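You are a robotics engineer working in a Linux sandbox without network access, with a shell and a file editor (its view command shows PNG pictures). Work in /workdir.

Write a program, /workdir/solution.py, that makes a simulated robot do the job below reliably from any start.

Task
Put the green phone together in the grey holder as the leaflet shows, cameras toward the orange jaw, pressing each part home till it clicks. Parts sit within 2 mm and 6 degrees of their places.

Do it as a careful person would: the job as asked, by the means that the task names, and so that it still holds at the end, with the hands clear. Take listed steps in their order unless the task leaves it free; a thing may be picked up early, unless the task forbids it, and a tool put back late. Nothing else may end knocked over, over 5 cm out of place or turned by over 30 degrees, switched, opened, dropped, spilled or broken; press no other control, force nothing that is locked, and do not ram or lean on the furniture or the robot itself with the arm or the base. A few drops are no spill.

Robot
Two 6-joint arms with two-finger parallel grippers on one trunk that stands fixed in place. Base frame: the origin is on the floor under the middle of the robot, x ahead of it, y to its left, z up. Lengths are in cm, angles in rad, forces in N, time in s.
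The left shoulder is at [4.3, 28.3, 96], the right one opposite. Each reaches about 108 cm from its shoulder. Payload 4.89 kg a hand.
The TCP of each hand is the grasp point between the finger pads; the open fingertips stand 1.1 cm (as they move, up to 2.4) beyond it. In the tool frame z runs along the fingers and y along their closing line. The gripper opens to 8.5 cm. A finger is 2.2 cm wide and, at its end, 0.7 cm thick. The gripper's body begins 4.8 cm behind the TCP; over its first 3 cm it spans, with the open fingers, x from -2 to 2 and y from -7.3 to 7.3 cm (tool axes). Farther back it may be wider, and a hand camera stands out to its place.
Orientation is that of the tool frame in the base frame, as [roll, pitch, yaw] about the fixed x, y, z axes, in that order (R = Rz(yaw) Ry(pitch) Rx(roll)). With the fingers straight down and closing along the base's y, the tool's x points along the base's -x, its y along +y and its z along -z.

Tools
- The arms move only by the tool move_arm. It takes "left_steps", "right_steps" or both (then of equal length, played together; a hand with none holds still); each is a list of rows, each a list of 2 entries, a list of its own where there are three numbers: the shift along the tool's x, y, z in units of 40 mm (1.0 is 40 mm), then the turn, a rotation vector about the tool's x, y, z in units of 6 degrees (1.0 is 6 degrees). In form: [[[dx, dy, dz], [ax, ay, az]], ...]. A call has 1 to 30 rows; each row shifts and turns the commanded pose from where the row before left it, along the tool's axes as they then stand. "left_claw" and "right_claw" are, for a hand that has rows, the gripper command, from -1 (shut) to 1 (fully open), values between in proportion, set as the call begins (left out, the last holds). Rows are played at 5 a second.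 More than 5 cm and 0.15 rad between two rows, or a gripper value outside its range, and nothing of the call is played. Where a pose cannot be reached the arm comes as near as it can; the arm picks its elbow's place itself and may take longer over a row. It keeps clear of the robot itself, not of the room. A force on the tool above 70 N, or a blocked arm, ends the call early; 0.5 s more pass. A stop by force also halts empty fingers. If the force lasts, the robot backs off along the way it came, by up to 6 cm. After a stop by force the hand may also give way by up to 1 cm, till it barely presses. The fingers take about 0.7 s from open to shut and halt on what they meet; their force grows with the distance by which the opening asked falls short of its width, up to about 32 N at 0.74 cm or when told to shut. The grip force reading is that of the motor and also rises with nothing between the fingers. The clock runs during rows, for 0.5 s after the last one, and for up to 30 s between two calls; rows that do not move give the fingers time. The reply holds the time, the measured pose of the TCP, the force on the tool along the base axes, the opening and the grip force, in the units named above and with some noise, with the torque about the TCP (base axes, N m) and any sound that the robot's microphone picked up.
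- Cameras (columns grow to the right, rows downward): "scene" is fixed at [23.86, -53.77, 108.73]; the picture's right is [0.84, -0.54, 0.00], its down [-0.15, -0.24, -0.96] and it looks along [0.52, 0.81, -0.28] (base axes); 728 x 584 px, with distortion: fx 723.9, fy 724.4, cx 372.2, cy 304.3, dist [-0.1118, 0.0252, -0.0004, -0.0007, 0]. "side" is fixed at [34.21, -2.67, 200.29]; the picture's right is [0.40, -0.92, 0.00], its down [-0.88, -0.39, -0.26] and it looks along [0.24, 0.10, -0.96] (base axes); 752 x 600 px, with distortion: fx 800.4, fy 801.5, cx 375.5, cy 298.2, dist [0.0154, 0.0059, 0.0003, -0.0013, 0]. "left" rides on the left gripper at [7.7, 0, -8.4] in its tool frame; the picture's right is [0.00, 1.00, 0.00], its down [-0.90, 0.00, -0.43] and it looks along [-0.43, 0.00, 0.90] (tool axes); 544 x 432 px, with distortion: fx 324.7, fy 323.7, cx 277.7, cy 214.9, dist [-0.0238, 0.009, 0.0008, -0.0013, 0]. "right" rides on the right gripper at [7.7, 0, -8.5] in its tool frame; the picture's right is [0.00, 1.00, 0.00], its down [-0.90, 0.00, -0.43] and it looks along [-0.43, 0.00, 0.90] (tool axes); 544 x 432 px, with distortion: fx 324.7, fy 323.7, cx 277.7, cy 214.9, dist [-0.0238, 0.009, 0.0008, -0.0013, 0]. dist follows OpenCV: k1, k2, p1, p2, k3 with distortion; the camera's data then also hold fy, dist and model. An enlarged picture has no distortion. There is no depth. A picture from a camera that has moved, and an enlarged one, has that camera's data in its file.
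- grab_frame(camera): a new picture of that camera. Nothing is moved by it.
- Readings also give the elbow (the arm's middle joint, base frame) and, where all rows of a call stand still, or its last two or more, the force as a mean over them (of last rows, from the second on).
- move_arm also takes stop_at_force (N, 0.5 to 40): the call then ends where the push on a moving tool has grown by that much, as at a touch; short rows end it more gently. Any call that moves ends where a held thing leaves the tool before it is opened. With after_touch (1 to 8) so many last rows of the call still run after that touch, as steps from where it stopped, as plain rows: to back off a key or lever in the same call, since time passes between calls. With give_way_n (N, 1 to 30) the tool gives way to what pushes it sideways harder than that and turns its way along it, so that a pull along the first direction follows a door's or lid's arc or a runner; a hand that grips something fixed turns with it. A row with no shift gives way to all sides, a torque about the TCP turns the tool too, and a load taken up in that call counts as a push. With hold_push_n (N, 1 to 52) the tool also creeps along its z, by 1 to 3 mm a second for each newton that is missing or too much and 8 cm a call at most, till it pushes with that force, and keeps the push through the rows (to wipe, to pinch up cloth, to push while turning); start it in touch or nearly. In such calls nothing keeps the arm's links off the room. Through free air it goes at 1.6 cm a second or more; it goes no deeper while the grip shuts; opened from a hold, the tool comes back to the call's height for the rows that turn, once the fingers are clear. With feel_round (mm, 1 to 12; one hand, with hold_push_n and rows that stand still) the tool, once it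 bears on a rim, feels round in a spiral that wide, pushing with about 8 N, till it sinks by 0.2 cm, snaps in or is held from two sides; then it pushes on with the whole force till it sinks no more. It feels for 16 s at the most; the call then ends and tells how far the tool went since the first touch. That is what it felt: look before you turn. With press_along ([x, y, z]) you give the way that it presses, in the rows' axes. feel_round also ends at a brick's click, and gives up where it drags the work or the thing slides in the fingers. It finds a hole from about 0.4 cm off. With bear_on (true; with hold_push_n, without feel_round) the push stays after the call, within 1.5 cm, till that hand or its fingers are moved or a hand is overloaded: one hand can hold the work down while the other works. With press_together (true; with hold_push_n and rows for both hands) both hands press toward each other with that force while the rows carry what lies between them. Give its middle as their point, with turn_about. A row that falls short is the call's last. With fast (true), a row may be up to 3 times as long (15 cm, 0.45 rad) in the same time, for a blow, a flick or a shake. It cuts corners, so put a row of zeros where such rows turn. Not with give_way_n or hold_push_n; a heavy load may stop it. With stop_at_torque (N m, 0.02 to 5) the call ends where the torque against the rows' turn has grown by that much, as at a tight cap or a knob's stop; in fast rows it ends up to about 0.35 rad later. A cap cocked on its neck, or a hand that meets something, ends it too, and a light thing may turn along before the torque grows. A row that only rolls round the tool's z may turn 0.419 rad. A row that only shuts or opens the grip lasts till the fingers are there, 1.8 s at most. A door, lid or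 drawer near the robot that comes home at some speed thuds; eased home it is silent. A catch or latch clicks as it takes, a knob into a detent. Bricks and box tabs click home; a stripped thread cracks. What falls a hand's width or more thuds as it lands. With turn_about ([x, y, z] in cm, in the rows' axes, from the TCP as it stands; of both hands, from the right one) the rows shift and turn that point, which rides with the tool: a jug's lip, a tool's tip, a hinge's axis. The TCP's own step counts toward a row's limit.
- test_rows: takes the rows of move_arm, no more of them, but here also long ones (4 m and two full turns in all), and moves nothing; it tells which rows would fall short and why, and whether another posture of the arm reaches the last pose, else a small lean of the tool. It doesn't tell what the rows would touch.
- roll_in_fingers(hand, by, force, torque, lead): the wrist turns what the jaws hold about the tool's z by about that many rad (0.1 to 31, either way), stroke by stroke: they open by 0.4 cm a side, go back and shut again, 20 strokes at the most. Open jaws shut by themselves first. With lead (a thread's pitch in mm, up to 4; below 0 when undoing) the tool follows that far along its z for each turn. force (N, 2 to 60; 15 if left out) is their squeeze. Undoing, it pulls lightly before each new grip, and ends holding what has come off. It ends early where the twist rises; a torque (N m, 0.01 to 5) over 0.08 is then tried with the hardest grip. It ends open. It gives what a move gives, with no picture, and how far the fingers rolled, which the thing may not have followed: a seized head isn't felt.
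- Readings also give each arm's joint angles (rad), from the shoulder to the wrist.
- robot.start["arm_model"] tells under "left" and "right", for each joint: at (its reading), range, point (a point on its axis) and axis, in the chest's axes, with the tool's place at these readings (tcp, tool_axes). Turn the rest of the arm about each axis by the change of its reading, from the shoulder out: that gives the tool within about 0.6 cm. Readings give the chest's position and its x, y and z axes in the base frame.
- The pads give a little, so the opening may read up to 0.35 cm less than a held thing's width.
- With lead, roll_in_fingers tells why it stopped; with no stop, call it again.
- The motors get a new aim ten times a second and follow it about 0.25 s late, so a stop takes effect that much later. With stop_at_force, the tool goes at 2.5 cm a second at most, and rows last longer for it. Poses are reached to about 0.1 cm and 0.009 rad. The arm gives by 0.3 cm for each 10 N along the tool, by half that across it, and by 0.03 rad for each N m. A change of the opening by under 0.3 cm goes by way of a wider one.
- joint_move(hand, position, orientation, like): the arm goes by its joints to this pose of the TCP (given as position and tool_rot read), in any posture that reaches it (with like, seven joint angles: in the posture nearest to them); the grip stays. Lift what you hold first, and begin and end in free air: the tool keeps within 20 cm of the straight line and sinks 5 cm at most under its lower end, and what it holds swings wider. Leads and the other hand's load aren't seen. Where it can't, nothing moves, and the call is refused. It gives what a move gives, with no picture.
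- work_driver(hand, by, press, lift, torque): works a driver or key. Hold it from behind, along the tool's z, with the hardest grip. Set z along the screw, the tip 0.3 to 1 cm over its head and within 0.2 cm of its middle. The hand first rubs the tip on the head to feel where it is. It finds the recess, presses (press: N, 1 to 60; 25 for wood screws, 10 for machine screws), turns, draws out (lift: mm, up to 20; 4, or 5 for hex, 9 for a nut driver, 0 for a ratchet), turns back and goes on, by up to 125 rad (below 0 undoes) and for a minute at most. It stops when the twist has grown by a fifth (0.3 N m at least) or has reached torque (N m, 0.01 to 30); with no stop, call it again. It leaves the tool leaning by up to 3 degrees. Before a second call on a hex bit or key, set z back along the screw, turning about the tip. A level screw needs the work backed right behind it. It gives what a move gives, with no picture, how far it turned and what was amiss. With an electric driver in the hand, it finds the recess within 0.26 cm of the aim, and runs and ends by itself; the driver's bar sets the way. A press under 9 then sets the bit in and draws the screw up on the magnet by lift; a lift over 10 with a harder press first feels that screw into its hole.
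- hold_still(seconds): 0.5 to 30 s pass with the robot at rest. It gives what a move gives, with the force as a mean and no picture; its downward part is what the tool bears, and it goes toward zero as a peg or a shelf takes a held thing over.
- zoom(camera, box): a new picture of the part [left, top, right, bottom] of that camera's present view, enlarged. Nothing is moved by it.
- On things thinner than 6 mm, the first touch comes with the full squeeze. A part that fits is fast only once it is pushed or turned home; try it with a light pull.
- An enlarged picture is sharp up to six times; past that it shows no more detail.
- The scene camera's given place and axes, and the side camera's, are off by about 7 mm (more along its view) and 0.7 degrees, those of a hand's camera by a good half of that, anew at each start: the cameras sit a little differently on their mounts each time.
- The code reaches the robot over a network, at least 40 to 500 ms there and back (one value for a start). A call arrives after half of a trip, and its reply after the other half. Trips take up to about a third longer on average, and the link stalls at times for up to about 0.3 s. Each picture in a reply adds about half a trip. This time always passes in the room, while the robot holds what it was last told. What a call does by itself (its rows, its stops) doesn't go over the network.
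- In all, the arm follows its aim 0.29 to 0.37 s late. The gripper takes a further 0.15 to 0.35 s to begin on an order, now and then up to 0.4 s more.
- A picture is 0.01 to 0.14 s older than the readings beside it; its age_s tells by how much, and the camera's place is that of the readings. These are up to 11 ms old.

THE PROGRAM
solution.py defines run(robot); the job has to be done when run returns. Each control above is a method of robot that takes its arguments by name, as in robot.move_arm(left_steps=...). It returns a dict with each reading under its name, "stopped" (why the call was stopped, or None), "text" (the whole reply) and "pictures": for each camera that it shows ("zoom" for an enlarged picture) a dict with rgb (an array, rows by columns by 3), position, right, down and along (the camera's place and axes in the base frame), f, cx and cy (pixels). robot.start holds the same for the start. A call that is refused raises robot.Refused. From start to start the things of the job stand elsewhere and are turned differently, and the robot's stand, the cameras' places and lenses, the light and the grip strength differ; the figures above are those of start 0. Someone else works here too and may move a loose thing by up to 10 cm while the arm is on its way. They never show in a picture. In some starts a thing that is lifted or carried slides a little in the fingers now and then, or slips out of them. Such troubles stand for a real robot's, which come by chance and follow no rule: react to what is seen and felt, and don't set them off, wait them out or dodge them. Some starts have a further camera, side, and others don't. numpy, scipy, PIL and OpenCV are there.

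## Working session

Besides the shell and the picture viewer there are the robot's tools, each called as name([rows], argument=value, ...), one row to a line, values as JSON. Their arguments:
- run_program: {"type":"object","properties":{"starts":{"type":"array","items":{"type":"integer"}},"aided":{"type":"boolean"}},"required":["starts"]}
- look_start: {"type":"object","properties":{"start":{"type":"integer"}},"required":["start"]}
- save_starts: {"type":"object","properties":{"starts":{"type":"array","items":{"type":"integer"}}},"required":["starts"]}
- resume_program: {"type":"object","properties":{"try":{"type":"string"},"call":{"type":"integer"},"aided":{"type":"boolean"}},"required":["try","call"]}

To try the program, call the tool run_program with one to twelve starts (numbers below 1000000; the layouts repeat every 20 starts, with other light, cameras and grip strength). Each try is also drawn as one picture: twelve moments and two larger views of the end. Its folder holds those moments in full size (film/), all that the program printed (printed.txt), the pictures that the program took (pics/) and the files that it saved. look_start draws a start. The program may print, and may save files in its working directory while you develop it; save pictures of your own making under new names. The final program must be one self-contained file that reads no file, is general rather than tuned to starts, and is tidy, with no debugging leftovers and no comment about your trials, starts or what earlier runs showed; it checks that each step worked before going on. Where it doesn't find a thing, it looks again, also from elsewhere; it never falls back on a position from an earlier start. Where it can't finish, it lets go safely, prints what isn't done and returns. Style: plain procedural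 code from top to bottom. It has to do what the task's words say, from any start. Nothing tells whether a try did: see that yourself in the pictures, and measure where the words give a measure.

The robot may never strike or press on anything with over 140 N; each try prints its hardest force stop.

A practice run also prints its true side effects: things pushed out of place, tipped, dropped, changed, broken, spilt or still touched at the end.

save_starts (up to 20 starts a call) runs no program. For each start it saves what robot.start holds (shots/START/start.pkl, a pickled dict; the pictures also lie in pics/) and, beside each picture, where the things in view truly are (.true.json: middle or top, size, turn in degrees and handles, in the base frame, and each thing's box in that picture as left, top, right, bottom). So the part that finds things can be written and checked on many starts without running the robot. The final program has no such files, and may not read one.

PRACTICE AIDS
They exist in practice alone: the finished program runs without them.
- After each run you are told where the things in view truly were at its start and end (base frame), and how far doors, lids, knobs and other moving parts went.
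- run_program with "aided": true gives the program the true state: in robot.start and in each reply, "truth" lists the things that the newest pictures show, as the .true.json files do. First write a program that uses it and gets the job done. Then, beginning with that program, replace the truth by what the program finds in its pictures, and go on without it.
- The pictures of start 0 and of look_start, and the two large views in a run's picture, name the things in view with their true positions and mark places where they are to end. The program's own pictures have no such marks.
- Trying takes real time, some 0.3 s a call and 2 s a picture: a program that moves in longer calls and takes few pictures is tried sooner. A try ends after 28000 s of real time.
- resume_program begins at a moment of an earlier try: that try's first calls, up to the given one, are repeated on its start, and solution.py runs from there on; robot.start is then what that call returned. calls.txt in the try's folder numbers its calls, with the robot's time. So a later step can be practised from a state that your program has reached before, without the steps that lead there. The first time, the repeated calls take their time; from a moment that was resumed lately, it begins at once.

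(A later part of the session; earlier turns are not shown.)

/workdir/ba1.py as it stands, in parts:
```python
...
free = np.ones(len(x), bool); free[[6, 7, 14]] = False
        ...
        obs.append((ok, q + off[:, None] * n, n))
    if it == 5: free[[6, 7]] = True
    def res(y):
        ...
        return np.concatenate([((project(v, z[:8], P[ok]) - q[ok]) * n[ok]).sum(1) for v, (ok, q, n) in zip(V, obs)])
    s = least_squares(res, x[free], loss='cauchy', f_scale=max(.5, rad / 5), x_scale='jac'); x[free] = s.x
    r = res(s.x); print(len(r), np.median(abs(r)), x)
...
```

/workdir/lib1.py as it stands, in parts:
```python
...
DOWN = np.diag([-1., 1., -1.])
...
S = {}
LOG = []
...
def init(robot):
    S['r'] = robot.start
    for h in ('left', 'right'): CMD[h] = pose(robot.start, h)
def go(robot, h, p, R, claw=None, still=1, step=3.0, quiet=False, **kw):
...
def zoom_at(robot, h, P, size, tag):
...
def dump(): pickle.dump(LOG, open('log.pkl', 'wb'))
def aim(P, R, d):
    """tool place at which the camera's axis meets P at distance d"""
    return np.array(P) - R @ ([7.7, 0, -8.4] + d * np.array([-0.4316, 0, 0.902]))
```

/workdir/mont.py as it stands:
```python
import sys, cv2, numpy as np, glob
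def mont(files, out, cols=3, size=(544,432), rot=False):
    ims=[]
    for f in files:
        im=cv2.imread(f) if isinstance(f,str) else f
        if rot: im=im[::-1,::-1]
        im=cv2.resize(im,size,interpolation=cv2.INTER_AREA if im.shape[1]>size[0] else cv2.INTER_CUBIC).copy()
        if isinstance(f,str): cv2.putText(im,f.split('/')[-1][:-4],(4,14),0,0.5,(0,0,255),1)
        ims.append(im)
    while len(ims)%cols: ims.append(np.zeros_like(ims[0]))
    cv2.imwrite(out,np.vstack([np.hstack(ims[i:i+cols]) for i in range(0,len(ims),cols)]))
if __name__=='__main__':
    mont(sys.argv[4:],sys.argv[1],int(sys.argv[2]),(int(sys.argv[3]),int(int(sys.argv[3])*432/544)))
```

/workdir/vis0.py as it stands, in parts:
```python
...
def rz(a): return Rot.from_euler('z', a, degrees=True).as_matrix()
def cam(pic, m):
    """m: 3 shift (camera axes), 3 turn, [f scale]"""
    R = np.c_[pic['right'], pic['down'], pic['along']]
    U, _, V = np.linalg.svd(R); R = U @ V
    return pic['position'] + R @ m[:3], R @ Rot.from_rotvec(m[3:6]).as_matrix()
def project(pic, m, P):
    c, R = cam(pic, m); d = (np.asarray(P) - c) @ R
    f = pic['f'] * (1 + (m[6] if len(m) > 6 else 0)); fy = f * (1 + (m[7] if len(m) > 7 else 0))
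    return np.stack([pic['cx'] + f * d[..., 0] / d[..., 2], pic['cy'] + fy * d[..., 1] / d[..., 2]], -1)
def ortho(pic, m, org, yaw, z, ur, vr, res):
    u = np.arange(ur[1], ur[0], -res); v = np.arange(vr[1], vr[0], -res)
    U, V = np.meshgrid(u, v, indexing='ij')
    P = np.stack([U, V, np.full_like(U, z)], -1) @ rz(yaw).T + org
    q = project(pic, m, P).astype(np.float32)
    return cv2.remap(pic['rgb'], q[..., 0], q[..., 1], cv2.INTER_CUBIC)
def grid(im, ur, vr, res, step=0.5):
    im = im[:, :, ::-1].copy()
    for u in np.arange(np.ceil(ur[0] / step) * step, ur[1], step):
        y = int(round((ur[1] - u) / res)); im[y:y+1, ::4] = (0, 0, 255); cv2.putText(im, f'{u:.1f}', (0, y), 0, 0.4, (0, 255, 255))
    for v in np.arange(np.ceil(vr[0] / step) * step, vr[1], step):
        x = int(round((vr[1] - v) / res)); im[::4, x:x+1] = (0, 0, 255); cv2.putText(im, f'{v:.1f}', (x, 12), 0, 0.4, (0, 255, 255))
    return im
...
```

```bash
cd /workdir; python3 - <<'EOF'
s=open('ba1.py').read()
s=s.replace("loss='cauchy', f_scale=max(.5, rad / 5)","loss='soft_l1', f_scale=2")
s=s.replace("if it == 5: free[[6, 7]] = True","")
open('ba1.py','w').write(s)
EOF
python3 ba1.py | tail -23
python3 - <<'EOF'
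import sys; sys.path.insert(0,'/workdir')
from vis0 import *
L5 = pickle.load(open('/workdir/runs/005_start1/log.pkl', 'rb'))
for l in L5[:20]:
    r=l['read']; p=np.array(r['left_position']); R=Rot.from_euler('xyz',r['left_tool_rot']).as_matrix(); pic=l['pic']
    print(R.T@(pic['position']-p), R.T@pic['along'], R.T@pic['right'], pic['age_s'])
EOF
```

```text
1326 0.21932349504271026 [ 0.0651 -0.2326 -0.0446 -0.0068  0.0006  0.001   0.      0.     68.0759 11.9466 75.4869 -0.0009 -0.0018  0.0031 -3.25    1.949   0.7983  1.6007]
1326 0.21908657154256556 [ 0.0651 -0.2313 -0.0484 -0.0067  0.0006  0.001   0.      0.     68.0753 11.9466 75.4869 -0.0009 -0.0017  0.0031 -3.25    1.9498  0.7984  1.601 ]
40 [ 0.019  -0.9978] 0.09
104 [0.1875 0.6584] 0.23
16 [ 1.1414 -0.9395] 0.89
68 [ 0.4316 -1.1976] 0.48
48 [ 0.2154 -1.7108] 0.34
64 [1.1211 0.3429] 1.06
40 [1.8289 0.391 ] 1.73
86 [-0.5022  0.4648] 0.07
62 [-0.4817  0.4291] 0.07
82 [0.2166 0.1252] 0.13
56 [-0.4704  0.1845] 0.15
89 [0.8117 0.6962] 0.03
60 [0.7535 0.3524] 0.26
85 [0.2428 0.1099] 0.09
54 [0.121  0.0751] 0.07
92 [-1.2282  0.4647] 1.19
68 [-1.7174 -0.233 ] 1.67
64 [-0.1545  0.4499] 0.25
42 [-0.0171  0.2623] 0.15
64 [ 0.2225 -0.5792] 0.16
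42 [-0.0706 -1.0453] 0.23
[ 7.61   -0.0781 -8.39  ] [-0.4306 -0.0004  0.9026] [0.0013 1.     0.0009] 0.023
[ 7.61   -0.0781 -8.39  ] [-0.4306 -0.0003  0.9025] [0.0013 1.     0.0009] 0.037
[ 7.6163 -0.0822 -8.3697] [-0.4312 -0.0003  0.9022] [0.001  1.     0.0008] 0.055
[ 7.6163 -0.0922 -8.3696] [-0.4311 -0.0003  0.9023] [0.001  1.     0.0008] 0.045
[ 7.7117 -0.0656 -8.3856] [-0.4297  0.0004  0.903 ] [0.0015 1.     0.0003] 0.032
[ 7.7117 -0.0656 -8.3856] [-0.4297  0.0004  0.903 ] [0.0015 1.0001 0.0003] 0.055
[ 7.7669 -0.0381 -8.3657] [-0.43   -0.0007  0.9028] [0.001  1.     0.0012] 0.051
[ 7.7678 -0.0281 -8.3657] [-0.43   -0.0007  0.9028] [0.0009 1.     0.0012] 0.041
[ 7.6271 -0.0361 -8.3852] [-0.4311 -0.      0.9023] [0.0003 1.     0.0002] 0.049
[ 7.6271 -0.0361 -8.3852] [-0.4311 -0.      0.9023] [0.0005 1.     0.0002] 0.029
[ 7.6188  0.0465 -8.4108] [-0.4296  0.0009  0.903 ] [ 0.0008  1.     -0.0007] 0.048
[ 7.6188  0.0465 -8.4108] [-0.4295  0.0009  0.903 ] [ 0.0009  1.     -0.0007] 0.038
[ 7.6658 -0.069  -8.366 ] [-0.4309  0.0009  0.9024] [ 0.0018  1.     -0.0002] 0.045
[ 7.6658 -0.069  -8.366 ] [-0.4309  0.0008  0.9024] [ 0.0017  1.     -0.0003] 0.026
[ 7.6124 -0.0657 -8.4205] [-0.4305 -0.0005  0.9025] [0.0004 1.     0.0006] 0.051
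[ 7.6149 -0.0616 -8.4293] [-0.4305 -0.0005  0.9025] [0.0005 1.     0.0007] 0.041
[ 7.6374 -0.0379 -8.3686] [-0.431   0.001   0.9023] [ 0.0001  1.0001 -0.0012] 0.048
[ 7.6374 -0.0379 -8.3686] [-0.4311  0.0012  0.9024] [ 0.0001  1.     -0.0013] 0.028
[ 7.6299 -0.0588 -8.3601] [-0.4302  0.      0.9027] [ 0.0002  1.     -0.    ] 0.034
[ 7.6299 -0.0588 -8.3601] [-0.4302  0.      0.9027] [0.0002 1.     0.0001] 0.024
```

```bash
cd /workdir; cat > exp3.py <<'EOF'
def run(robot):
    init(robot)
    T = {t['name']: t for t in robot.start['truth']}
    F = np.array(T['bare phone frame']['centre'])
    h = 'left'
    A = F + [2.5, 0, 0]
    P = aim(A, DOWN, 15.5)
    P[2] = 80
    go(robot, h, P + [0, 0, 5], DOWN, claw=0.5)
    steps = [[0,0,0]]*2 + [[.02,0,0]]*8 + [[-.02,0,0]]*4 + [[0,.02,0]]*8 + [[0,-.02,0]]*4 + [[0,0,-.03]]*6 + [[0,0,.3],[0,0,-.3],[0,0,.3],[0,0,-.3],[0,0,1],[0,0,-1],[.5,0,0],[-.5,0,0],[0,.5,0],[0,-.5,0]]
    for d in steps:
        P = P + d
        go(robot, h, P, DOWN, still=2, quiet=True)
        zoom_at(robot, h, A, 5, 'step'); LOG[-1]['cmd'] = P.copy()
    for d in ([0,0,10],[10,0,5],[0,10,5],[-10,0,5],[0,-10,5]):
        go(robot, h, P + d, DOWN, quiet=True); go(robot, h, P, DOWN, still=2, quiet=True)
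        zoom_at(robot, h, A, 5, 'step'); LOG[-1]['cmd'] = P.copy()
        S['r'] = robot.hold_still(seconds=1)
        zoom_at(robot, h, A, 5, 'step'); LOG[-1]['cmd'] = P.copy()
    dump()
EOF
cat lib1.py exp3.py > solution.py
```

```text
(no output)
```

run_program(starts=[1], aided=true)

```text
start 1: the program ran to its end; ended at 87 s after 110 calls; force stops 0; side effects: none; picture: runs/006_start1/film.png
truly, at the start (base frame, cm): bare phone frame middle [68.1, 12.0, 75.5], turned -90.0 degrees; main board middle [62.9, -13.8, 75.4], turned -92.0 degrees; main camera middle [73.9, -13.4, 75.5], turned -92.0 degrees; earpiece middle [68.3, -23.8, 75.4], turned -92.0 degrees; wide camera middle [68.5, -18.4, 75.5], turned -92.0 degrees; usb board middle [73.5, -24.0, 75.4], turned -92.0 degrees; vibration motor middle [73.7, -18.6, 75.4], turned -92.0 degrees; loudspeaker middle [68.7, -13.2, 75.5], turned -92.0 degrees; slim battery middle [75.4, 20.5, 75.4], turned -90.0 degrees; board cover middle [62.6, -21.8, 75.3], turned -92.0 degrees; port cover middle [57.6, -18.0, 75.3], turned -92.0 degrees; green back shell middle [62.4, 20.4, 75.0], turned -90.0 degrees; small parts mat middle [65.9, -18.3, 74.6], turned -92.0 degrees; large parts mat middle [68.1, 16.2, 74.6], turned -90.0 degrees; red tape gun middle [72.4, 40.4, 76.9], turned 10.0 degrees; green phone leaflet middle [90.8, 4.2, 88.5], turned -86.0 degrees
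truly, at the end (base frame, cm): bare phone frame middle [68.1, 12.0, 75.5], turned -90.0 degrees; main board middle [62.9, -13.8, 75.4], turned -92.0 degrees; main camera middle [73.9, -13.4, 75.5], turned -92.0 degrees; earpiece middle [68.3, -23.8, 75.4], turned -92.0 degrees; wide camera middle [68.5, -18.4, 75.5], turned -92.0 degrees; usb board middle [73.5, -24.0, 75.4], turned -92.0 degrees; vibration motor middle [73.7, -18.6, 75.4], turned -92.0 degrees; loudspeaker middle [68.7, -13.2, 75.5], turned -92.0 degrees; slim battery middle [75.4, 20.5, 75.4], turned -90.0 degrees; board cover middle [62.6, -21.8, 75.3], turned -92.0 degrees; port cover middle [57.6, -18.0, 75.3], turned -92.0 degrees; green back shell middle [62.4, 20.4, 75.0], turned -90.0 degrees; large parts mat middle [68.1, 16.2, 74.6], turned -90.0 degrees; green phone leaflet middle [90.8, 4.2, 88.5], turned -86.0 degrees; red tape gun middle [72.4, 40.4, 76.9], turned 10.0 degrees; small parts mat middle [65.9, -18.3, 74.6], turned -92.0 degrees
go l [71.61 12.   85.  ] at [71.72 11.98 84.95] err [ 0.11 -0.02 -0.05] [ 0.0006 -0.     -0.0004] t 2.7 F [-0.5, 0.3, -0.3] open 6.43 0.0 None
```

```bash
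cd /workdir; cat > an3.py <<'EOF'
from vis0 import *
L = pickle.load(open('runs/006_start1/log.pkl', 'rb'))
m = np.r_[0.0651,-0.2313,-0.0484,-0.0067,0.0006,0.001]
org = np.array([68.075, 11.947, 75.487])
def o(l, dp=np.zeros(3)):
    pic = dict(l['pic']); pic['position'] = L[0]['pic']['position'] + l['cmd'] - L[0]['cmd']
    for k in ('right', 'down', 'along'): pic[k] = L[0]['pic'][k]
    return ortho(pic, m, org, 0, 0, (1.2, 3.6), (-1.8, 1.8), .01).astype(np.float32).mean(2)
ref = o(L[0])
for l in L:
    W = np.eye(2, 3, dtype=np.float32)
    cc, W = cv2.findTransformECC(ref, o(l), W, cv2.MOTION_TRANSLATION, (3, 100, 1e-6), None, 3)
    d = l['cmd'] - L[0]['cmd']
    print('cmd', d.round(2), 'true-cmd', (np.array([W[1, 2], W[0, 2]]) * .01).round(3), 'read-cmd', (np.array(l['read']['left_position']) - l['cmd']).round(2), 'cam-cmd', (l['pic']['position'] - l['cmd'] - [-7.7, 0, 8.4]).round(2), l['pic']['along'], l['read']['left_joint angles'][:2])
EOF
python3 an3.py
```

```text
cmd [0. 0. 0.] true-cmd [-0.  0.] read-cmd [0.05 0.01 0.03] cam-cmd [ 0.1  -0.05  0.03] [ 0.4305 -0.0001 -0.9026] [0.241, 0.752]
cmd [0. 0. 0.] true-cmd [ 0.003 -0.   ] read-cmd [0.05 0.   0.04] cam-cmd [ 0.1  -0.05  0.04] [ 0.4305 -0.0001 -0.9026] [0.241, 0.752]
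cmd [0.02 0.   0.  ] true-cmd [-0.018 -0.002] read-cmd [0.03 0.01 0.04] cam-cmd [ 0.08 -0.05  0.04] [ 0.4305 -0.0002 -0.9026] [0.241, 0.752]
cmd [0.04 0.   0.  ] true-cmd [-0.038 -0.002] read-cmd [0.01 0.01 0.04] cam-cmd [ 0.06 -0.05  0.04] [ 0.4305 -0.0001 -0.9026] [0.241, 0.752]
cmd [0.06 0.   0.  ] true-cmd [-0.056 -0.002] read-cmd [-0.01  0.01  0.04] cam-cmd [ 0.04 -0.05  0.04] [ 0.4305 -0.0001 -0.9026] [0.241, 0.752]
cmd [0.08 0.   0.  ] true-cmd [-0.077  0.   ] read-cmd [-0.03  0.01  0.04] cam-cmd [ 0.02 -0.05  0.04] [ 0.4305 -0.0001 -0.9026] [0.241, 0.752]
cmd [0.1 0.  0. ] true-cmd [-0.097  0.001] read-cmd [-0.05  0.01  0.04] cam-cmd [-0.   -0.05  0.04] [ 0.4305 -0.0001 -0.9026] [0.241, 0.752]
cmd [0.12 0.   0.  ] true-cmd [-0.073 -0.029] read-cmd [-0.   -0.01 -0.05] cam-cmd [ 0.06 -0.08 -0.05] [ 0.4303 -0.0003 -0.9027] [0.241, 0.756]
cmd [0.14 0.   0.  ] true-cmd [-0.039 -0.029] read-cmd [0.01 0.   0.05] cam-cmd [ 0.03 -0.11  0.05] [ 0.4305 -0.0004 -0.9027] [0.241, 0.754]
cmd [0.16 0.   0.  ] true-cmd [-0.062 -0.029] read-cmd [-0.02  0.    0.05] cam-cmd [ 0.01 -0.11  0.05] [ 0.4304 -0.0004 -0.9027] [0.241, 0.754]
cmd [0.14 0.   0.  ] true-cmd [-0.041 -0.029] read-cmd [-0.    0.    0.05] cam-cmd [ 0.03 -0.11  0.05] [ 0.4304 -0.0004 -0.9027] [0.241, 0.754]
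cmd [0.12 0.   0.  ] true-cmd [-0.023 -0.028] read-cmd [0.02 0.   0.05] cam-cmd [ 0.05 -0.11  0.05] [ 0.4304 -0.0003 -0.9027] [0.241, 0.754]
cmd [0.1 0.  0. ] true-cmd [-0.001 -0.027] read-cmd [0.04 0.   0.05] cam-cmd [ 0.07 -0.11  0.05] [ 0.4304 -0.0003 -0.9027] [0.241, 0.754]
cmd [0.08 0.   0.  ] true-cmd [ 0.018 -0.026] read-cmd [0.06 0.   0.05] cam-cmd [ 0.09 -0.11  0.05] [ 0.4304 -0.0003 -0.9027] [0.241, 0.754]
cmd [0.08 0.02 0.  ] true-cmd [-0.127 -0.022] read-cmd [-0.02  0.01 -0.03] cam-cmd [ 0.02 -0.07 -0.06] [ 0.4307 -0.0001 -0.9025] [0.241, 0.752]
cmd [0.08 0.04 0.  ] true-cmd [-0.13  -0.043] read-cmd [-0.02 -0.01 -0.03] cam-cmd [ 0.01 -0.09 -0.06] [ 0.4306 -0.0001 -0.9025] [0.241, 0.752]
cmd [0.08 0.06 0.  ] true-cmd [-0.13  -0.062] read-cmd [-0.02 -0.03 -0.03] cam-cmd [ 0.01 -0.11 -0.06] [ 0.4306 -0.0001 -0.9025] [0.241, 0.752]
cmd [0.08 0.08 0.  ] true-cmd [-0.13  -0.082] read-cmd [-0.02 -0.05 -0.03] cam-cmd [ 0.01 -0.13 -0.06] [ 0.4306 -0.0001 -0.9025] [0.241, 0.752]
cmd [0.08 0.1  0.  ] true-cmd [ 0.043 -0.031] read-cmd [0.07 0.01 0.07] cam-cmd [ 0.13 -0.08  0.06] [ 0.4303 -0.0004 -0.9027] [0.241, 0.754]
cmd [0.08 0.12 0.  ] true-cmd [-0.05  -0.026] read-cmd [-0.01  0.    0.06] cam-cmd [ 0.05 -0.08  0.05] [ 0.4309 -0.0003 -0.9024] [0.241, 0.75]
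cmd [0.08 0.14 0.  ] true-cmd [ 0.041 -0.074] read-cmd [ 0.06 -0.07  0.04] cam-cmd [ 0.14 -0.12  0.04] [ 0.4306 -0.0003 -0.9025] [0.241, 0.754]
cmd [0.08 0.16 0.  ] true-cmd [ 0.044 -0.094] read-cmd [ 0.06 -0.09  0.05] cam-cmd [ 0.14 -0.14  0.05] [ 0.4306 -0.0004 -0.9025] [0.241, 0.754]
cmd [0.08 0.14 0.  ] true-cmd [ 0.043 -0.073] read-cmd [ 0.06 -0.07  0.05] cam-cmd [ 0.14 -0.12  0.05] [ 0.4306 -0.0003 -0.9025] [0.241, 0.754]
cmd [0.08 0.12 0.  ] true-cmd [-0.022  0.072] read-cmd [0.02 0.08 0.06] cam-cmd [0.05 0.   0.03] [ 0.4307 -0.0003 -0.9026] [0.239, 0.75]
cmd [0.08 0.1  0.  ] true-cmd [-0.026  0.089] read-cmd [0.02 0.1  0.06] cam-cmd [0.05 0.02 0.03] [ 0.4306 -0.0003 -0.9026] [0.239, 0.75]
cmd [0.08 0.08 0.  ] true-cmd [-0.057  0.017] read-cmd [-0.02  0.02  0.05] cam-cmd [ 0.03 -0.04  0.05] [ 0.4307 -0.0001 -0.9025] [0.241, 0.75]
cmd [ 0.08  0.08 -0.03] true-cmd [-0.038  0.018] read-cmd [-0.02  0.02  0.09] cam-cmd [ 0.03 -0.04  0.09] [ 0.4307 -0.0001 -0.9025] [0.241, 0.75]
cmd [ 0.08  0.08 -0.06] true-cmd [ 0.02  -0.012] read-cmd [0.08 0.   0.01] cam-cmd [ 0.14 -0.05 -0.02] [ 0.4306 -0.0001 -0.9026] [0.241, 0.754]
cmd [ 0.08  0.08 -0.09] true-cmd [ 0.035 -0.011] read-cmd [0.08 0.   0.04] cam-cmd [ 0.14 -0.05  0.01] [ 0.4306 -0.0001 -0.9026] [0.241, 0.754]
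cmd [ 0.08  0.08 -0.12] true-cmd [ 0.05  -0.012] read-cmd [0.08 0.   0.07] cam-cmd [ 0.14 -0.05  0.04] [ 0.4306 -0.0001 -0.9026] [0.241, 0.754]
cmd [ 0.08  0.08 -0.15] true-cmd [ 0.011 -0.011] read-cmd [ 0.1   0.02 -0.01] cam-cmd [ 0.13 -0.06 -0.01] [ 0.4304  0.0003 -0.9026] [0.241, 0.756]
cmd [ 0.08  0.08 -0.18] true-cmd [-0.065  0.018] read-cmd [-0.04  0.02  0.04] cam-cmd [ 0.04 -0.03  0.03] [ 0.4304 -0.0001 -0.9027] [0.241, 0.754]
cmd [0.08 0.08 0.12] true-cmd [-0.067  0.019] read-cmd [-0.03  0.05  0.03] cam-cmd [ 0.03 -0.04  0.02] [ 0.4305 -0.0002 -0.9025] [0.241, 0.75]
cmd [ 0.08  0.08 -0.18] true-cmd [-0.075  0.02 ] read-cmd [-0.01  0.04  0.02] cam-cmd [ 0.06 -0.04  0.01] [ 0.4305 -0.0001 -0.9026] [0.241, 0.754]
cmd [0.08 0.08 0.12] true-cmd [-0.097 -0.076] read-cmd [-0.04 -0.07  0.04] cam-cmd [ 0.01 -0.1   0.  ] [ 0.4305  0.0001 -0.9026] [0.241, 0.75]
cmd [ 0.08  0.08 -0.18] true-cmd [-0.109 -0.075] read-cmd [-0.03 -0.07  0.01] cam-cmd [-0.   -0.12  0.01] [ 0.4306 -0.0004 -0.9025] [0.241, 0.754]
cmd [0.08 0.08 0.82] true-cmd [-0.132 -0.072] read-cmd [-0.09 -0.06 -0.01] cam-cmd [-0.02 -0.12 -0.01] [ 0.4306 -0.0001 -0.9026] [0.241, 0.74]
cmd [ 0.08  0.08 -0.18] true-cmd [-0.133 -0.077] read-cmd [-0.09 -0.06  0.01] cam-cmd [-0.01 -0.13 -0.01] [ 0.4305 -0.0003 -0.9026] [0.241, 0.754]
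cmd [ 0.58  0.08 -0.18] true-cmd [-0.118 -0.054] read-cmd [-0.03 -0.03 -0.08] cam-cmd [ 0.05 -0.11 -0.08] [ 0.431  -0.0003 -0.9023] [0.239, 0.764]
cmd [ 0.08  0.08 -0.18] true-cmd [-0.135 -0.006] read-cmd [-0.08  0.02  0.01] cam-cmd [-0.01 -0.05  0.  ] [ 0.4307 -0.0003 -0.9025] [0.241, 0.754]
cmd [ 0.08  0.58 -0.18] true-cmd [-0.119 -0.093] read-cmd [-0.06 -0.07  0.02] cam-cmd [-0.   -0.17 -0.01] [ 0.4308 -0.0002 -0.9024] [0.236, 0.75]
cmd [ 0.08  0.08 -0.18] true-cmd [-0.124 -0.022] read-cmd [-0.08 -0.01 -0.02] cam-cmd [-0.01 -0.08 -0.02] [ 0.4307 -0.0002 -0.9025] [0.241, 0.754]
cmd [ 0.08  0.08 -0.18] true-cmd [-0.069 -0.045] read-cmd [-0.01 -0.03  0.04] cam-cmd [ 0.03 -0.1   0.02] [ 0.4307 -0.0002 -0.9025] [0.241, 0.754]
cmd [ 0.08  0.08 -0.18] true-cmd [-0.061 -0.045] read-cmd [-0.01 -0.03  0.06] cam-cmd [ 0.03 -0.1   0.03] [ 0.4308 -0.0003 -0.9025] [0.241, 0.754]
cmd [ 0.08  0.08 -0.18] true-cmd [-0.147  0.027] read-cmd [-0.09  0.03  0.01] cam-cmd [-0.04 -0.03 -0.01] [ 0.431  -0.0003 -0.9024] [0.241, 0.752]
cmd [ 0.08  0.08 -0.18] true-cmd [-0.143  0.026] read-cmd [-0.08  0.03  0.01] cam-cmd [-0.03 -0.03 -0.01] [ 0.4308 -0.0002 -0.9025] [0.241, 0.754]
cmd [ 0.08  0.08 -0.18] true-cmd [-0.035  0.082] read-cmd [ 0.09  0.11 -0.07] cam-cmd [ 0.13  0.03 -0.08] [ 0.4304 -0.     -0.9027] [0.239, 0.757]
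cmd [ 0.08  0.08 -0.18] true-cmd [-0.043  0.089] read-cmd [ 0.09  0.12 -0.07] cam-cmd [ 0.13  0.03 -0.08] [ 0.4306 -0.     -0.9026] [0.239, 0.757]
cmd [ 0.08  0.08 -0.18] true-cmd [-0.01   0.077] read-cmd [-0.    0.09  0.11] cam-cmd [0.05 0.04 0.11] [ 0.4305 -0.0001 -0.9026] [0.239, 0.752]
cmd [ 0.08  0.08 -0.18] true-cmd [-0.009  0.071] read-cmd [-0.01  0.09  0.12] cam-cmd [0.05 0.03 0.11] [ 0.4307 -0.0001 -0.9025] [0.239, 0.752]
cmd [ 0.08  0.08 -0.18] true-cmd [-0.007  0.113] read-cmd [0.02 0.12 0.01] cam-cmd [0.09 0.04 0.  ] [ 0.4307 -0.0005 -0.9025] [0.239, 0.754]
cmd [ 0.08  0.08 -0.18] true-cmd [-0.013  0.116] read-cmd [0.02 0.12 0.  ] cam-cmd [0.09 0.04 0.  ] [ 0.4306 -0.0004 -0.9026] [0.239, 0.754]
```

```bash
cd /workdir; cat > an3b.py <<'EOF'
from vis0 import *
L = pickle.load(open('runs/006_start1/log.pkl', 'rb'))
m = np.r_[0.0651,-0.2313,-0.0484,-0.0067,0.0006,0.001]
org = np.array([68.075, 11.947, 75.487])
def o(l, mode):
    pic = dict(l['pic'])
    if mode == 1: pic['position'] = L[0]['pic']['position'] + np.array(l['read']['left_position']) - L[0]['read']['left_position']
    if mode >= 1:
        for k in ('right', 'down', 'along'): pic[k] = L[0]['pic'][k]
    return ortho(pic, m, org, 0, 0, (1.2, 3.6), (-1.8, 1.8), .01).astype(np.float32).mean(2)
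for mode in (0, 1, 2):
    ref = o(L[0], mode); D = []
    for l in L:
        W = np.eye(2, 3, dtype=np.float32)
        cc, W = cv2.findTransformECC(ref, o(l, mode), W, cv2.MOTION_TRANSLATION, (3, 100, 1e-6), None, 3)
        D.append([W[1, 2], W[0, 2]])
    D = np.array(D) * .01; print(mode, D.mean(0), D.std(0)); print((D.T * 1000).round().astype(int))
EOF
python3 an3b.py
```

```text
0 [0.0024 0.0069] [0.0113 0.0143]
[[  0  -2  -3  -3  -1  -2  -2  12  21  20  21  19  21  20  -4   5   5   5   2 -18  -6  -9  -9  25  22  -1  -3   5   4   4   3  -3   8 -24   8   0   6  -2 -24 -13  -3   9   3   4   6   3  -6 -17  -2
   -4  15  12]
 [  0   0  -1  -1  -1   0   1   6  35  34  34  34  35  36  -1  -1  -1  -1   4   7  -1   0   0  25  22   7   8 -10 -11 -11  -6  -2  11  10 -28   0  -2   6  11  -3  27  10   6   7   9   7   2   9 -13
   -8  27  29]]
1 [-0.0004 -0.0065] [0.0162 0.0107]
[[  0  -2  -3  -3  -1  -2  -2  18  -9  -2  -2  -3  -1  -2 -26 -29 -29 -29   3  -6  26  23  23  -8 -11   2   1   0   0   0 -18  19  14  -9 -12 -18  28  18  15   5  -4  33 -14 -16   4  -2 -23 -31  -2
    5  33  33]
 [  0  10  -2  -2  -2   0   1  -7 -20 -20 -19 -18 -18 -17 -21 -22 -21 -21 -31 -16   6   6   7   2   0   7   8  -1  -1  -2 -21   8 -21 -10   4   6  -2  -7 -12 -15 -13  -2  -5  -6   7   6 -16 -20  -3
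   -9   3   6]]
2 [0.0038 0.0055] [0.0105 0.0133]
[[  0  -2  -3  -3  -1  -2  -2   8  20  18  18  17  19  18   0   7   7   7  -2 -11  -4  -6  -7  28  24   2   1   6   5   6   2  -5   8 -24   8   2   8  -2 -15 -10   2  13   6   9  14   8  -8 -16  -2
    0  18  13]
 [  0   0  -2  -2  -2   0   1   3  30  30  30  31  32  34  -1  -1  -1  -1  -1   4  -4  -4  -3  22  19   7   8 -11 -11 -12  -1  -2   9  10 -26  -4  -2   4   8  -6  26   8   5   5   7   6   3  10 -13
   -9  23  26]]
```

```bash
cd /workdir; cat > an4.py <<'EOF'
from vis0 import *
L4 = pickle.load(open('runs/004_start1/log.pkl', 'rb')); L5 = pickle.load(open('runs/005_start1/log.pkl', 'rb'))
V = [l['pic'] for l in L4 + L5 if l['tag'] == 'frame']
m = np.r_[0.0651,-0.2313,-0.0484,-0.0067,0.0006,0.001]
org = np.array([68.075, 11.947, 75.487]); yaw = np.degrees(0.0031)
def prof(pic, a, b, z=0):
    t = np.linspace(0, 1, 1500); P = np.array(a) + t[:, None] * (np.array(b) - a)
    d = np.array(b, float) - a; side = np.array([-d[1], d[0]]) / np.linalg.norm(d)
    g = 0
    for k in (-.05, 0, .05):
        q = project(pic, m, np.c_[P + k * side, np.full(len(P), z)] @ rz(yaw).T + org)
        g = g + map_coordinates(pic['rgb'].astype(float).mean(2), q.T[::-1], order=1, cval=np.nan) / 3
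    return P, g
def cross(pic, a, b, th=95):
    P, g = prof(pic, a, b); ax = 0 if a[0] != b[0] else 1
    s = g > th; i = np.where((s[1:] != s[:-1]) & np.isfinite(g[1:]) & np.isfinite(g[:-1]))[0]
    c = rz(yaw).T @ (cam(pic, m)[0] - org)
    return [(P[k, ax], 1 if s[k + 1] else -1, (c[ax] - P[k, ax]) / c[2]) for k in i]
import sys
for name, a, b in (('u at v=1.9', (-7, 1.95), (7, 1.95)), ('u at v=-0.3', (-7, -0.05), (7, -0.05)),('u at v=-1.9', (-7, -1.95), (7, -1.95)), ('v at u=5.8', (5.8, -3.2), (5.8, 3.2)), ('v at u=4', (4., -3.2), (4., 3.2)), ('v at u=-4.3', (-4.55, -3.2), (-4.55, 3.2)), ('v at u=-5.7', (-5.7, -3.2), (-5.7, 3.2)), ('v at u=1.7', (1.7, -3.2), (1.7, 3.2)), ('v at u=0', (0, -3.2), (0, 3.2))):
    C = np.array([c for v in V for c in cross(v, a, b)])
    print(name)
    for sg in (1, -1):
        D = C[C[:, 1] == sg]; D = D[np.argsort(D[:, 0])]
        for grp in np.split(D, np.where(np.diff(D[:, 0]) > .15)[0] + 1):
            # sg=+1: floor lies on the + side; the wall hides floor when the camera is on the - side
            free = grp[grp[:, 2] * sg > -0.03]; hid = grp[grp[:, 2] * sg < -0.15]
            if len(free) < 2: continue
            s = f'   {"+" if sg>0 else "-"} base {np.median(free[:,0]):.3f} sd {free[:,0].std():.3f} n {len(free)}'
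            if len(hid) > 1: s += '  hidden: ' + ' '.join(f'{abs(h[2]):.2f}:{(h[0]-np.median(free[:,0]))*sg:.3f}' for h in hid[np.argsort(abs(hid[:,2]))][::2])
            print(s)
a = ortho(V[2], m, org, yaw, 0, (1.8, 6.8), (-3.1, 3.1), .007); b = ortho(V[0], m, org, yaw, 0, (-6.8, -1.8), (-3.1, 3.1), .007)
g = lambda im: (255 * (im / 255.) ** .55).astype(np.uint8)
cv2.imwrite('my/m1.png', np.hstack([grid(g(a), (1.8, 6.8), (-3.1, 3.1), .007), grid(g(b), (-6.8, -1.8), (-3.1, 3.1), .007)]))
EOF
python3 an4.py
```

```text
u at v=1.9
   + base -6.131 sd 0.028 n 9  hidden: 0.17:0.009
   + base -4.847 sd 0.018 n 6  hidden: 0.24:0.033
   + base -3.675 sd 0.009 n 3  hidden: 0.15:0.009 0.79:0.084
   - base -6.687 sd 0.048 n 4
   - base -5.011 sd 0.070 n 9  hidden: 0.22:0.009 0.23:0.019
   - base -3.834 sd 0.014 n 7  hidden: 0.16:-0.000 0.17:0.009
   - base -3.386 sd 0.056 n 2
   - base 2.087 sd 0.009 n 2
   - base 2.368 sd 0.058 n 9
   - base 4.506 sd 0.129 n 14
   - base 6.150 sd 0.171 n 14
u at v=-0.3
   + base -6.141 sd 0.026 n 9  hidden: 0.17:0.019
   + base -4.478 sd 0.031 n 4  hidden: 0.27:0.112
   + base -3.675 sd 0.020 n 3  hidden: 0.16:0.056 0.31:0.056
   - base -6.715 sd 0.050 n 4
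   - base -5.001 sd 0.015 n 6  hidden: 0.22:0.028 0.23:0.037
   - base -4.235 sd 0.056 n 5  hidden: 0.18:0.047
   - base -3.750 sd 0.015 n 5
   - base 2.358 sd 0.087 n 14
   - base 2.582 sd 0.053 n 3
   - base 5.183 sd 0.113 n 16
   - base 5.487 sd 0.103 n 7
   - base 5.982 sd 0.048 n 4
   - base 6.253 sd 0.010 n 5
u at v=-1.9
   + base -6.463 sd 0.005 n 2
   + base -6.136 sd 0.027 n 8  hidden: 0.17:0.014
   + base -3.684 sd 0.009 n 3  hidden: 0.15:0.009 0.79:0.093
   - base -6.673 sd 0.097 n 3  hidden: 0.29:-0.224 0.30:-0.196
   - base -3.834 sd 0.018 n 7  hidden: 0.16:-0.000 0.17:0.019
   - base 2.358 sd 0.099 n 15
   - base 5.179 sd 0.108 n 13
v at u=5.8
   + base -2.927 sd 0.026 n 2
   + base -0.976 sd 0.111 n 8  hidden: 0.30:0.350 0.46:0.278
   + base 1.029 sd 0.091 n 4  hidden: 0.38:-0.194 0.41:0.395 0.47:0.062 0.54:-0.211 0.55:0.109
   - base 0.536 sd 0.075 n 7
   - base 0.865 sd 0.010 n 7  hidden: 0.31:0.034 0.45:0.051
   - base 1.125 sd 0.097 n 8
   - base 1.847 sd 0.065 n 5
   - base 2.581 sd 0.118 n 7  hidden: 0.22:0.009 0.36:0.034
v at u=4
   + base -2.619 sd 0.032 n 9  hidden: 0.20:0.034 0.36:0.060
   + base 1.027 sd 0.080 n 5  hidden: 0.39:0.051 0.47:0.068 0.55:0.068
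   - base -2.457 sd 0.047 n 2  hidden: 0.18:0.051 0.63:0.128
   - base 0.867 sd 0.095 n 10  hidden: 0.31:0.036 0.45:0.049
   - base 1.181 sd 0.015 n 3  hidden: 0.43:0.034
   - base 2.581 sd 0.169 n 9  hidden: 0.22:0.004 0.36:0.030
v at u=-4.3
   + base -2.617 sd 0.065 n 8  hidden: 0.20:0.032 0.36:0.053
   + base -0.480 sd 0.013 n 2
   + base -0.115 sd 0.045 n 2
   + base 0.600 sd 0.049 n 9  hidden: 0.37:0.051 0.53:0.060
   - base -0.542 sd 0.041 n 4  hidden: 0.39:0.041 0.53:0.058
   - base 0.514 sd 0.004 n 3
   - base 2.288 sd 0.049 n 2
   - base 2.598 sd 0.006 n 6  hidden: 0.22:0.009 0.36:0.034
v at u=-5.7
   + base -2.615 sd 0.058 n 8  hidden: 0.20:0.030 0.36:0.051
   + base -0.399 sd 0.013 n 7  hidden: 0.32:0.038 0.47:0.051
   - base -0.544 sd 0.005 n 3  hidden: 0.39:0.038 0.53:0.056
   - base 2.598 sd 0.058 n 8  hidden: 0.22:0.004 0.36:0.030
   - base 2.910 sd 0.028 n 3
v at u=1.7
   + base -2.636 sd 0.021 n 3
   + base -2.291 sd 0.049 n 9  hidden: 0.22:0.034 0.29:0.038
   - base 2.265 sd 0.110 n 10  hidden: 0.24:0.004 0.38:0.013
   - base 2.589 sd 0.009 n 4
v at u=0
   + base -2.630 sd 0.014 n 6  hidden: 0.27:0.002 0.35:-0.011
   - base 2.611 sd 0.017 n 6  hidden: 0.29:-0.017 0.36:-0.013
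```

View /workdir/my/m1.png

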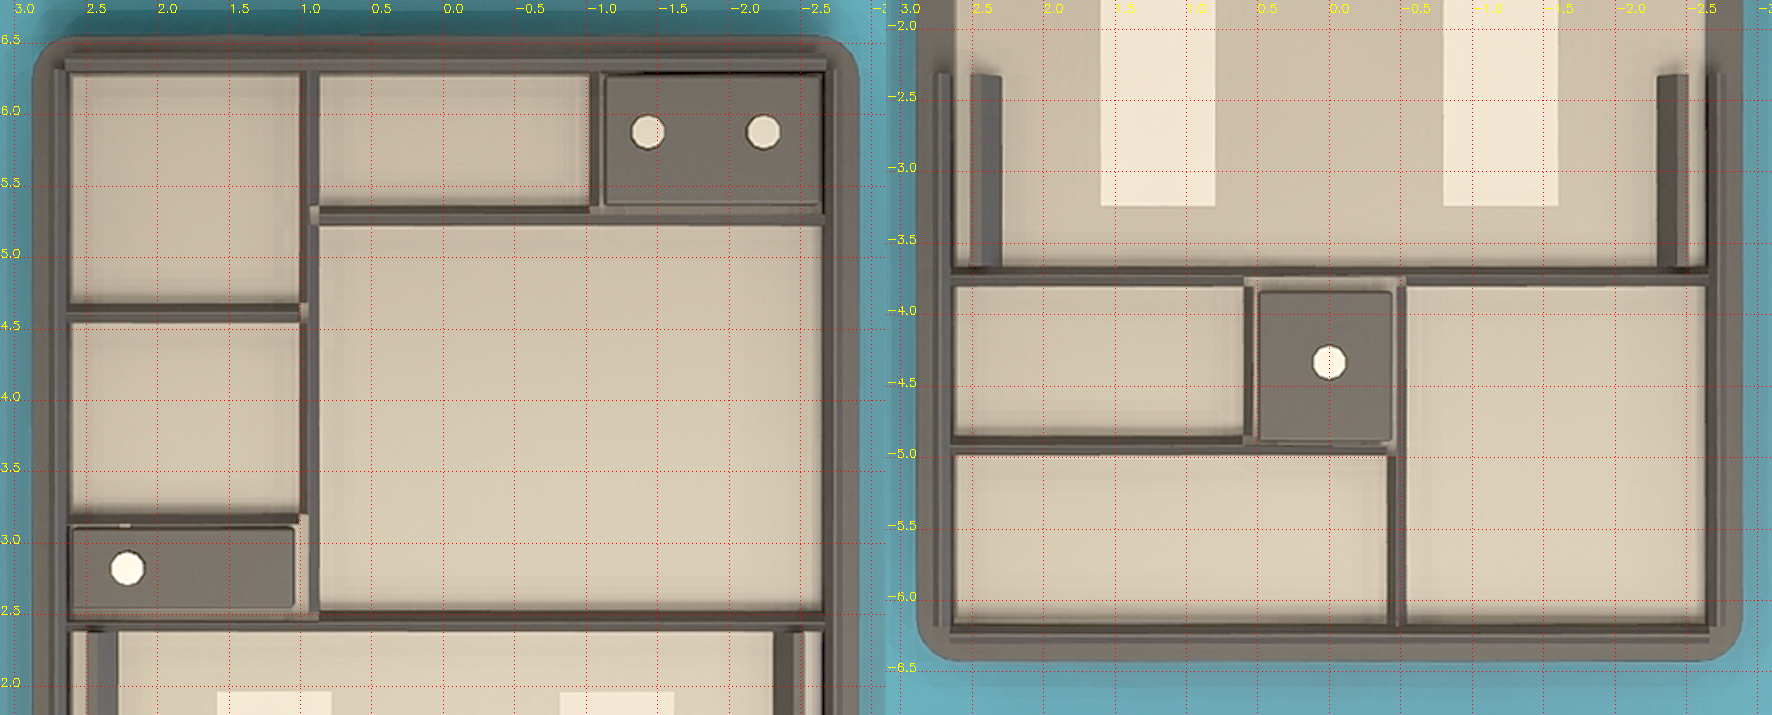

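```bash
cd /workdir; cat > an5.py <<'EOF'
from vis0 import *
L4 = pickle.load(open('runs/004_start1/log.pkl', 'rb')); L5 = pickle.load(open('runs/005_start1/log.pkl', 'rb'))
A=[];y=[];P=[]
for l in L5[:32:2]:
    r=l['read']; p=np.array(r['left_position']); R=Rot.from_euler('xyz',r['left_tool_rot']).as_matrix()
    A.append(np.c_[R,np.eye(3)]); y.append(l['pic']['position']-p); P.append(p)
s=np.linalg.lstsq(np.vstack(A),np.concatenate(y),rcond=None)[0]; print(s)
print(np.c_[P,(np.vstack(A)@s-np.concatenate(y)).reshape(-1,3)].round(2))
for l in L5[32:]:
    r=l['read']; p=np.array(r['left_position']); R=Rot.from_euler('xyz',r['left_tool_rot']).as_matrix()
    print(p,(np.c_[R,np.eye(3)]@s-(l['pic']['position']-p)).round(2))
for i in range(20):
    r=pickle.load(open(f'shots/{i}/start.pkl','rb')); o=[]
    for h in ('left','right'):
        p=np.array(r[h+'_position']); R=Rot.from_euler('xyz',r[h+'_tool_rot']).as_matrix(); pic=r['pictures'][h]
        am=r['arm_model'][h]
        o+=[(R.T@(pic['position']-p)).round(2),(R.T@pic['along']).round(3), (np.array(am['tcp'])+[0,0,96]-p).round(2)]
    print(i,*o, pic['f'],pic['cx'],pic['cy'])
EOF
python3 an5.py
```

```text
[ 7.6811 -0.0058 -8.4408  0.0362 -0.069  -0.0558]
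[[66.47 12.08 86.23 -0.03  0.   -0.01]
 [71.26 12.12 85.72  0.01  0.01  0.04]
 [67.15 11.15 86.09  0.02 -0.01 -0.  ]
 [67.96 10.63 86.09  0.01  0.02  0.02]
 [67.12 13.08 86.08  0.02 -0.01 -0.  ]
 [67.98 13.43 86.08 -0.02 -0.01 -0.03]
 [63.21 12.03 85.05 -0.   -0.01  0.01]
 [69.23  7.68 85.13 -0.02 -0.02  0.  ]
 [69.2  16.53 85.1   0.01 -0.01  0.01]
 [66.48 -3.09 87.5  -0.01 -0.02  0.02]
 [71.49 -2.89 87.14  0.02  0.02 -0.01]
 [67.31 -4.47 87.47 -0.02  0.01 -0.02]
 [67.45 -1.4  87.38  0.04  0.02 -0.01]
 [62.72 -2.98 86.14  0.02  0.01 -0.02]
 [68.82 -7.57 86.51 -0.02  0.   -0.  ]
 [68.98  2.22 86.34 -0.01 -0.   -0.  ]]
[53.76  5.32 76.51] [-0.01 -0.02 -0.03]
[54.01  5.05 77.21] [0.01 0.02 0.  ]
[54.06  5.15 77.22] [ 0.02 -0.02  0.  ]
[54.02  4.97 77.13] [0.01 0.   0.01]
[53.94  5.08 77.22] [-0.   -0.01 -0.04]
[53.95  5.09 77.14] [ 0.02 -0.01  0.01]
[53.95  5.   77.21] [ 0.01 -0.03  0.01]
[53.98  5.03 77.16] [-0.01 -0.02 -0.01]
0 [ 7.75 -0.05 -8.41] [-0.432  0.     0.902] [0.01 0.   0.02] [ 7.55  0.09 -8.53] [-0.431  0.     0.902] [0.02 0.02 0.  ] 324.7 277.7 214.9
1 [ 7.65 -0.08 -8.37] [-0.431 -0.     0.903] [-0.01  0.01 -0.02] [ 7.76  0.12 -8.55] [-0.43   0.     0.903] [ 0.01  0.02 -0.01] 324.7 277.7 214.9
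2 [ 7.71 -0.05 -8.44] [-0.429 -0.001  0.903] [-0.01  0.02  0.01] [ 7.69  0.1  -8.52] [-0.429 -0.     0.903] [0.   0.01 0.  ] 324.7 277.7 214.9
3 [ 7.74  0.02 -8.4 ] [-0.431 -0.001  0.902] [0.   0.02 0.  ] [ 7.57  0.04 -8.53] [-0.431  0.     0.902] [ 0.    0.   -0.02] 324.7 277.7 214.9
4 [ 7.78 -0.02 -8.39] [-0.431 -0.001  0.903] [ 0.   -0.01  0.  ] [ 7.53  0.07 -8.53] [-0.431 -0.002  0.903] [0.03 0.02 0.  ] 324.7 277.7 214.9
5 [ 7.69 -0.1  -8.4 ] [-0.43  -0.001  0.903] [ 0.01 -0.02 -0.01] [ 7.67  0.15 -8.56] [-0.43   0.     0.903] [0.01 0.   0.01] 324.7 277.7 214.9
6 [ 7.58 -0.03 -8.38] [-0.431 -0.     0.903] [ 0.01  0.01 -0.02] [ 7.83  0.06 -8.55] [-0.431 -0.001  0.903] [0.   0.01 0.  ] 324.7 277.7 214.9
7 [ 7.71 -0.09 -8.39] [-0.429  0.002  0.903] [ 0.02 -0.02 -0.01] [ 7.6   0.12 -8.53] [-0.43   0.002  0.903] [ 0.01 -0.01 -0.01] 324.7 277.7 214.9
8 [ 7.6   0.04 -8.39] [-0.429 -0.001  0.903] [0.   0.02 0.  ] [ 7.8  -0.02 -8.54] [-0.429 -0.001  0.903] [0.01 0.02 0.  ] 324.7 277.7 214.9
9 [ 7.75 -0.01 -8.42] [-0.431  0.002  0.902] [ 0.   -0.02  0.01] [ 7.57  0.02 -8.55] [-0.431  0.001  0.902] [-0.01  0.02  0.01] 324.7 277.7 214.9
10 [ 7.7   0.08 -8.38] [-0.43  -0.     0.903] [ 0.    0.   -0.01] [ 7.63 -0.12 -8.55] [-0.43  -0.     0.903] [0.01 0.03 0.01] 324.7 277.7 214.9
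11 [ 7.48  0.03 -8.16] [-0.431 -0.001  0.902] [ 0.    0.03 -0.02] [ 7.85 -0.01 -8.52] [-0.431 -0.001  0.903] [ 0.    0.   -0.02] 324.7 277.7 214.9
12 [ 7.58 -0.02 -8.38] [-0.43  -0.002  0.903] [0.01 0.01 0.  ] [ 7.84  0.01 -8.58] [-0.429 -0.003  0.903] [0.02 0.   0.  ] 324.7 277.7 214.9
13 [ 7.7   0.08 -8.4 ] [-0.43   0.     0.903] [ 0.    0.02 -0.01] [ 7.66 -0.12 -8.53] [-0.43   0.001  0.903] [0.   0.02 0.  ] 324.7 277.7 214.9
14 [ 7.68 -0.07 -8.39] [-0.43  -0.001  0.903] [-0.01  0.01  0.01] [ 7.85  0.16 -8.52] [-0.431  0.001  0.902] [-0.01  0.03 -0.02] 324.7 277.7 214.9
15 [ 7.66 -0.05 -8.4 ] [-0.43  -0.001  0.903] [0.   0.   0.01] [ 7.76  0.08 -8.54] [-0.43  -0.002  0.903] [ 0.01 -0.01  0.02] 324.7 277.7 214.9
16 [ 7.66  0.08 -8.39] [-0.43   0.001  0.903] [-0.01  0.01  0.01] [ 7.73 -0.14 -8.55] [-0.43  -0.     0.903] [0.02 0.01 0.  ] 324.7 277.7 214.9
17 [ 7.58  0.08 -8.23] [-0.431 -0.001  0.902] [0.01 0.01 0.  ] [ 7.68 -0.12 -8.52] [-0.43  -0.001  0.903] [0.03 0.   0.  ] 324.7 277.7 214.9
18 [ 7.61 -0.04 -8.39] [-0.43  -0.     0.903] [-0.01  0.01  0.01] [ 7.84  0.08 -8.53] [-0.43  -0.001  0.903] [ 0.01  0.   -0.01] 324.7 277.7 214.9
19 [ 7.75 -0.02 -8.39] [-0.43  -0.001  0.903] [-0.01  0.03 -0.01] [ 7.6   0.07 -8.54] [-0.43   0.     0.903] [-0.02  0.   -0.01] 324.7 277.7 214.9
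```

```bash
cd /workdir; cat > an6.py <<'EOF'
from vis0 import *
from mont import mont
L4 = pickle.load(open('runs/004_start1/log.pkl', 'rb')); L5 = pickle.load(open('runs/005_start1/log.pkl', 'rb'))
V = [l['pic'] for l in L4 + L5 if l['tag'] == 'holder']
m = np.r_[0.0651,-0.2313,-0.0484,-0.0067,0.0006,0.001]
org = np.array([69.5, -0.7, 0]); 
g = lambda im: (255 * (im / 255.) ** .7).astype(np.uint8)
ims=[]
for i in (2,4,6,12,14,16):
    ims.append(grid(g(ortho(V[i], m, org, 0, 76.3, (4, 11), (-4.5, 4.5), .016)),(4, 11), (-4.5, 4.5), .016,1))
for i in (1,5,13):
    ims.append(grid(g(ortho(V[i], m, org, 0, 76.3, (-11, -4), (-4.5, 4.5), .016)),(-11, -4), (-4.5, 4.5), .016,1))
mont(ims,'my/m1.png',3,ims[0].shape[1::-1])
for i in (2,4,6,12,14,16,1,5,13): print(V[i]['position'])
EOF
python3 an6.py
```

```text
[71.3  -1.84 96.94]
[58.85 -3.15 95.86]
[68.13 -2.97 98.  ]
[52.64 -3.06 91.41]
[ 63.17 -11.01  95.72]
[63.36  5.87 95.47]
[60.64 -2.04 97.1 ]
[68.13 -2.97 98.  ]
[ 63.17 -11.03  95.74]
```

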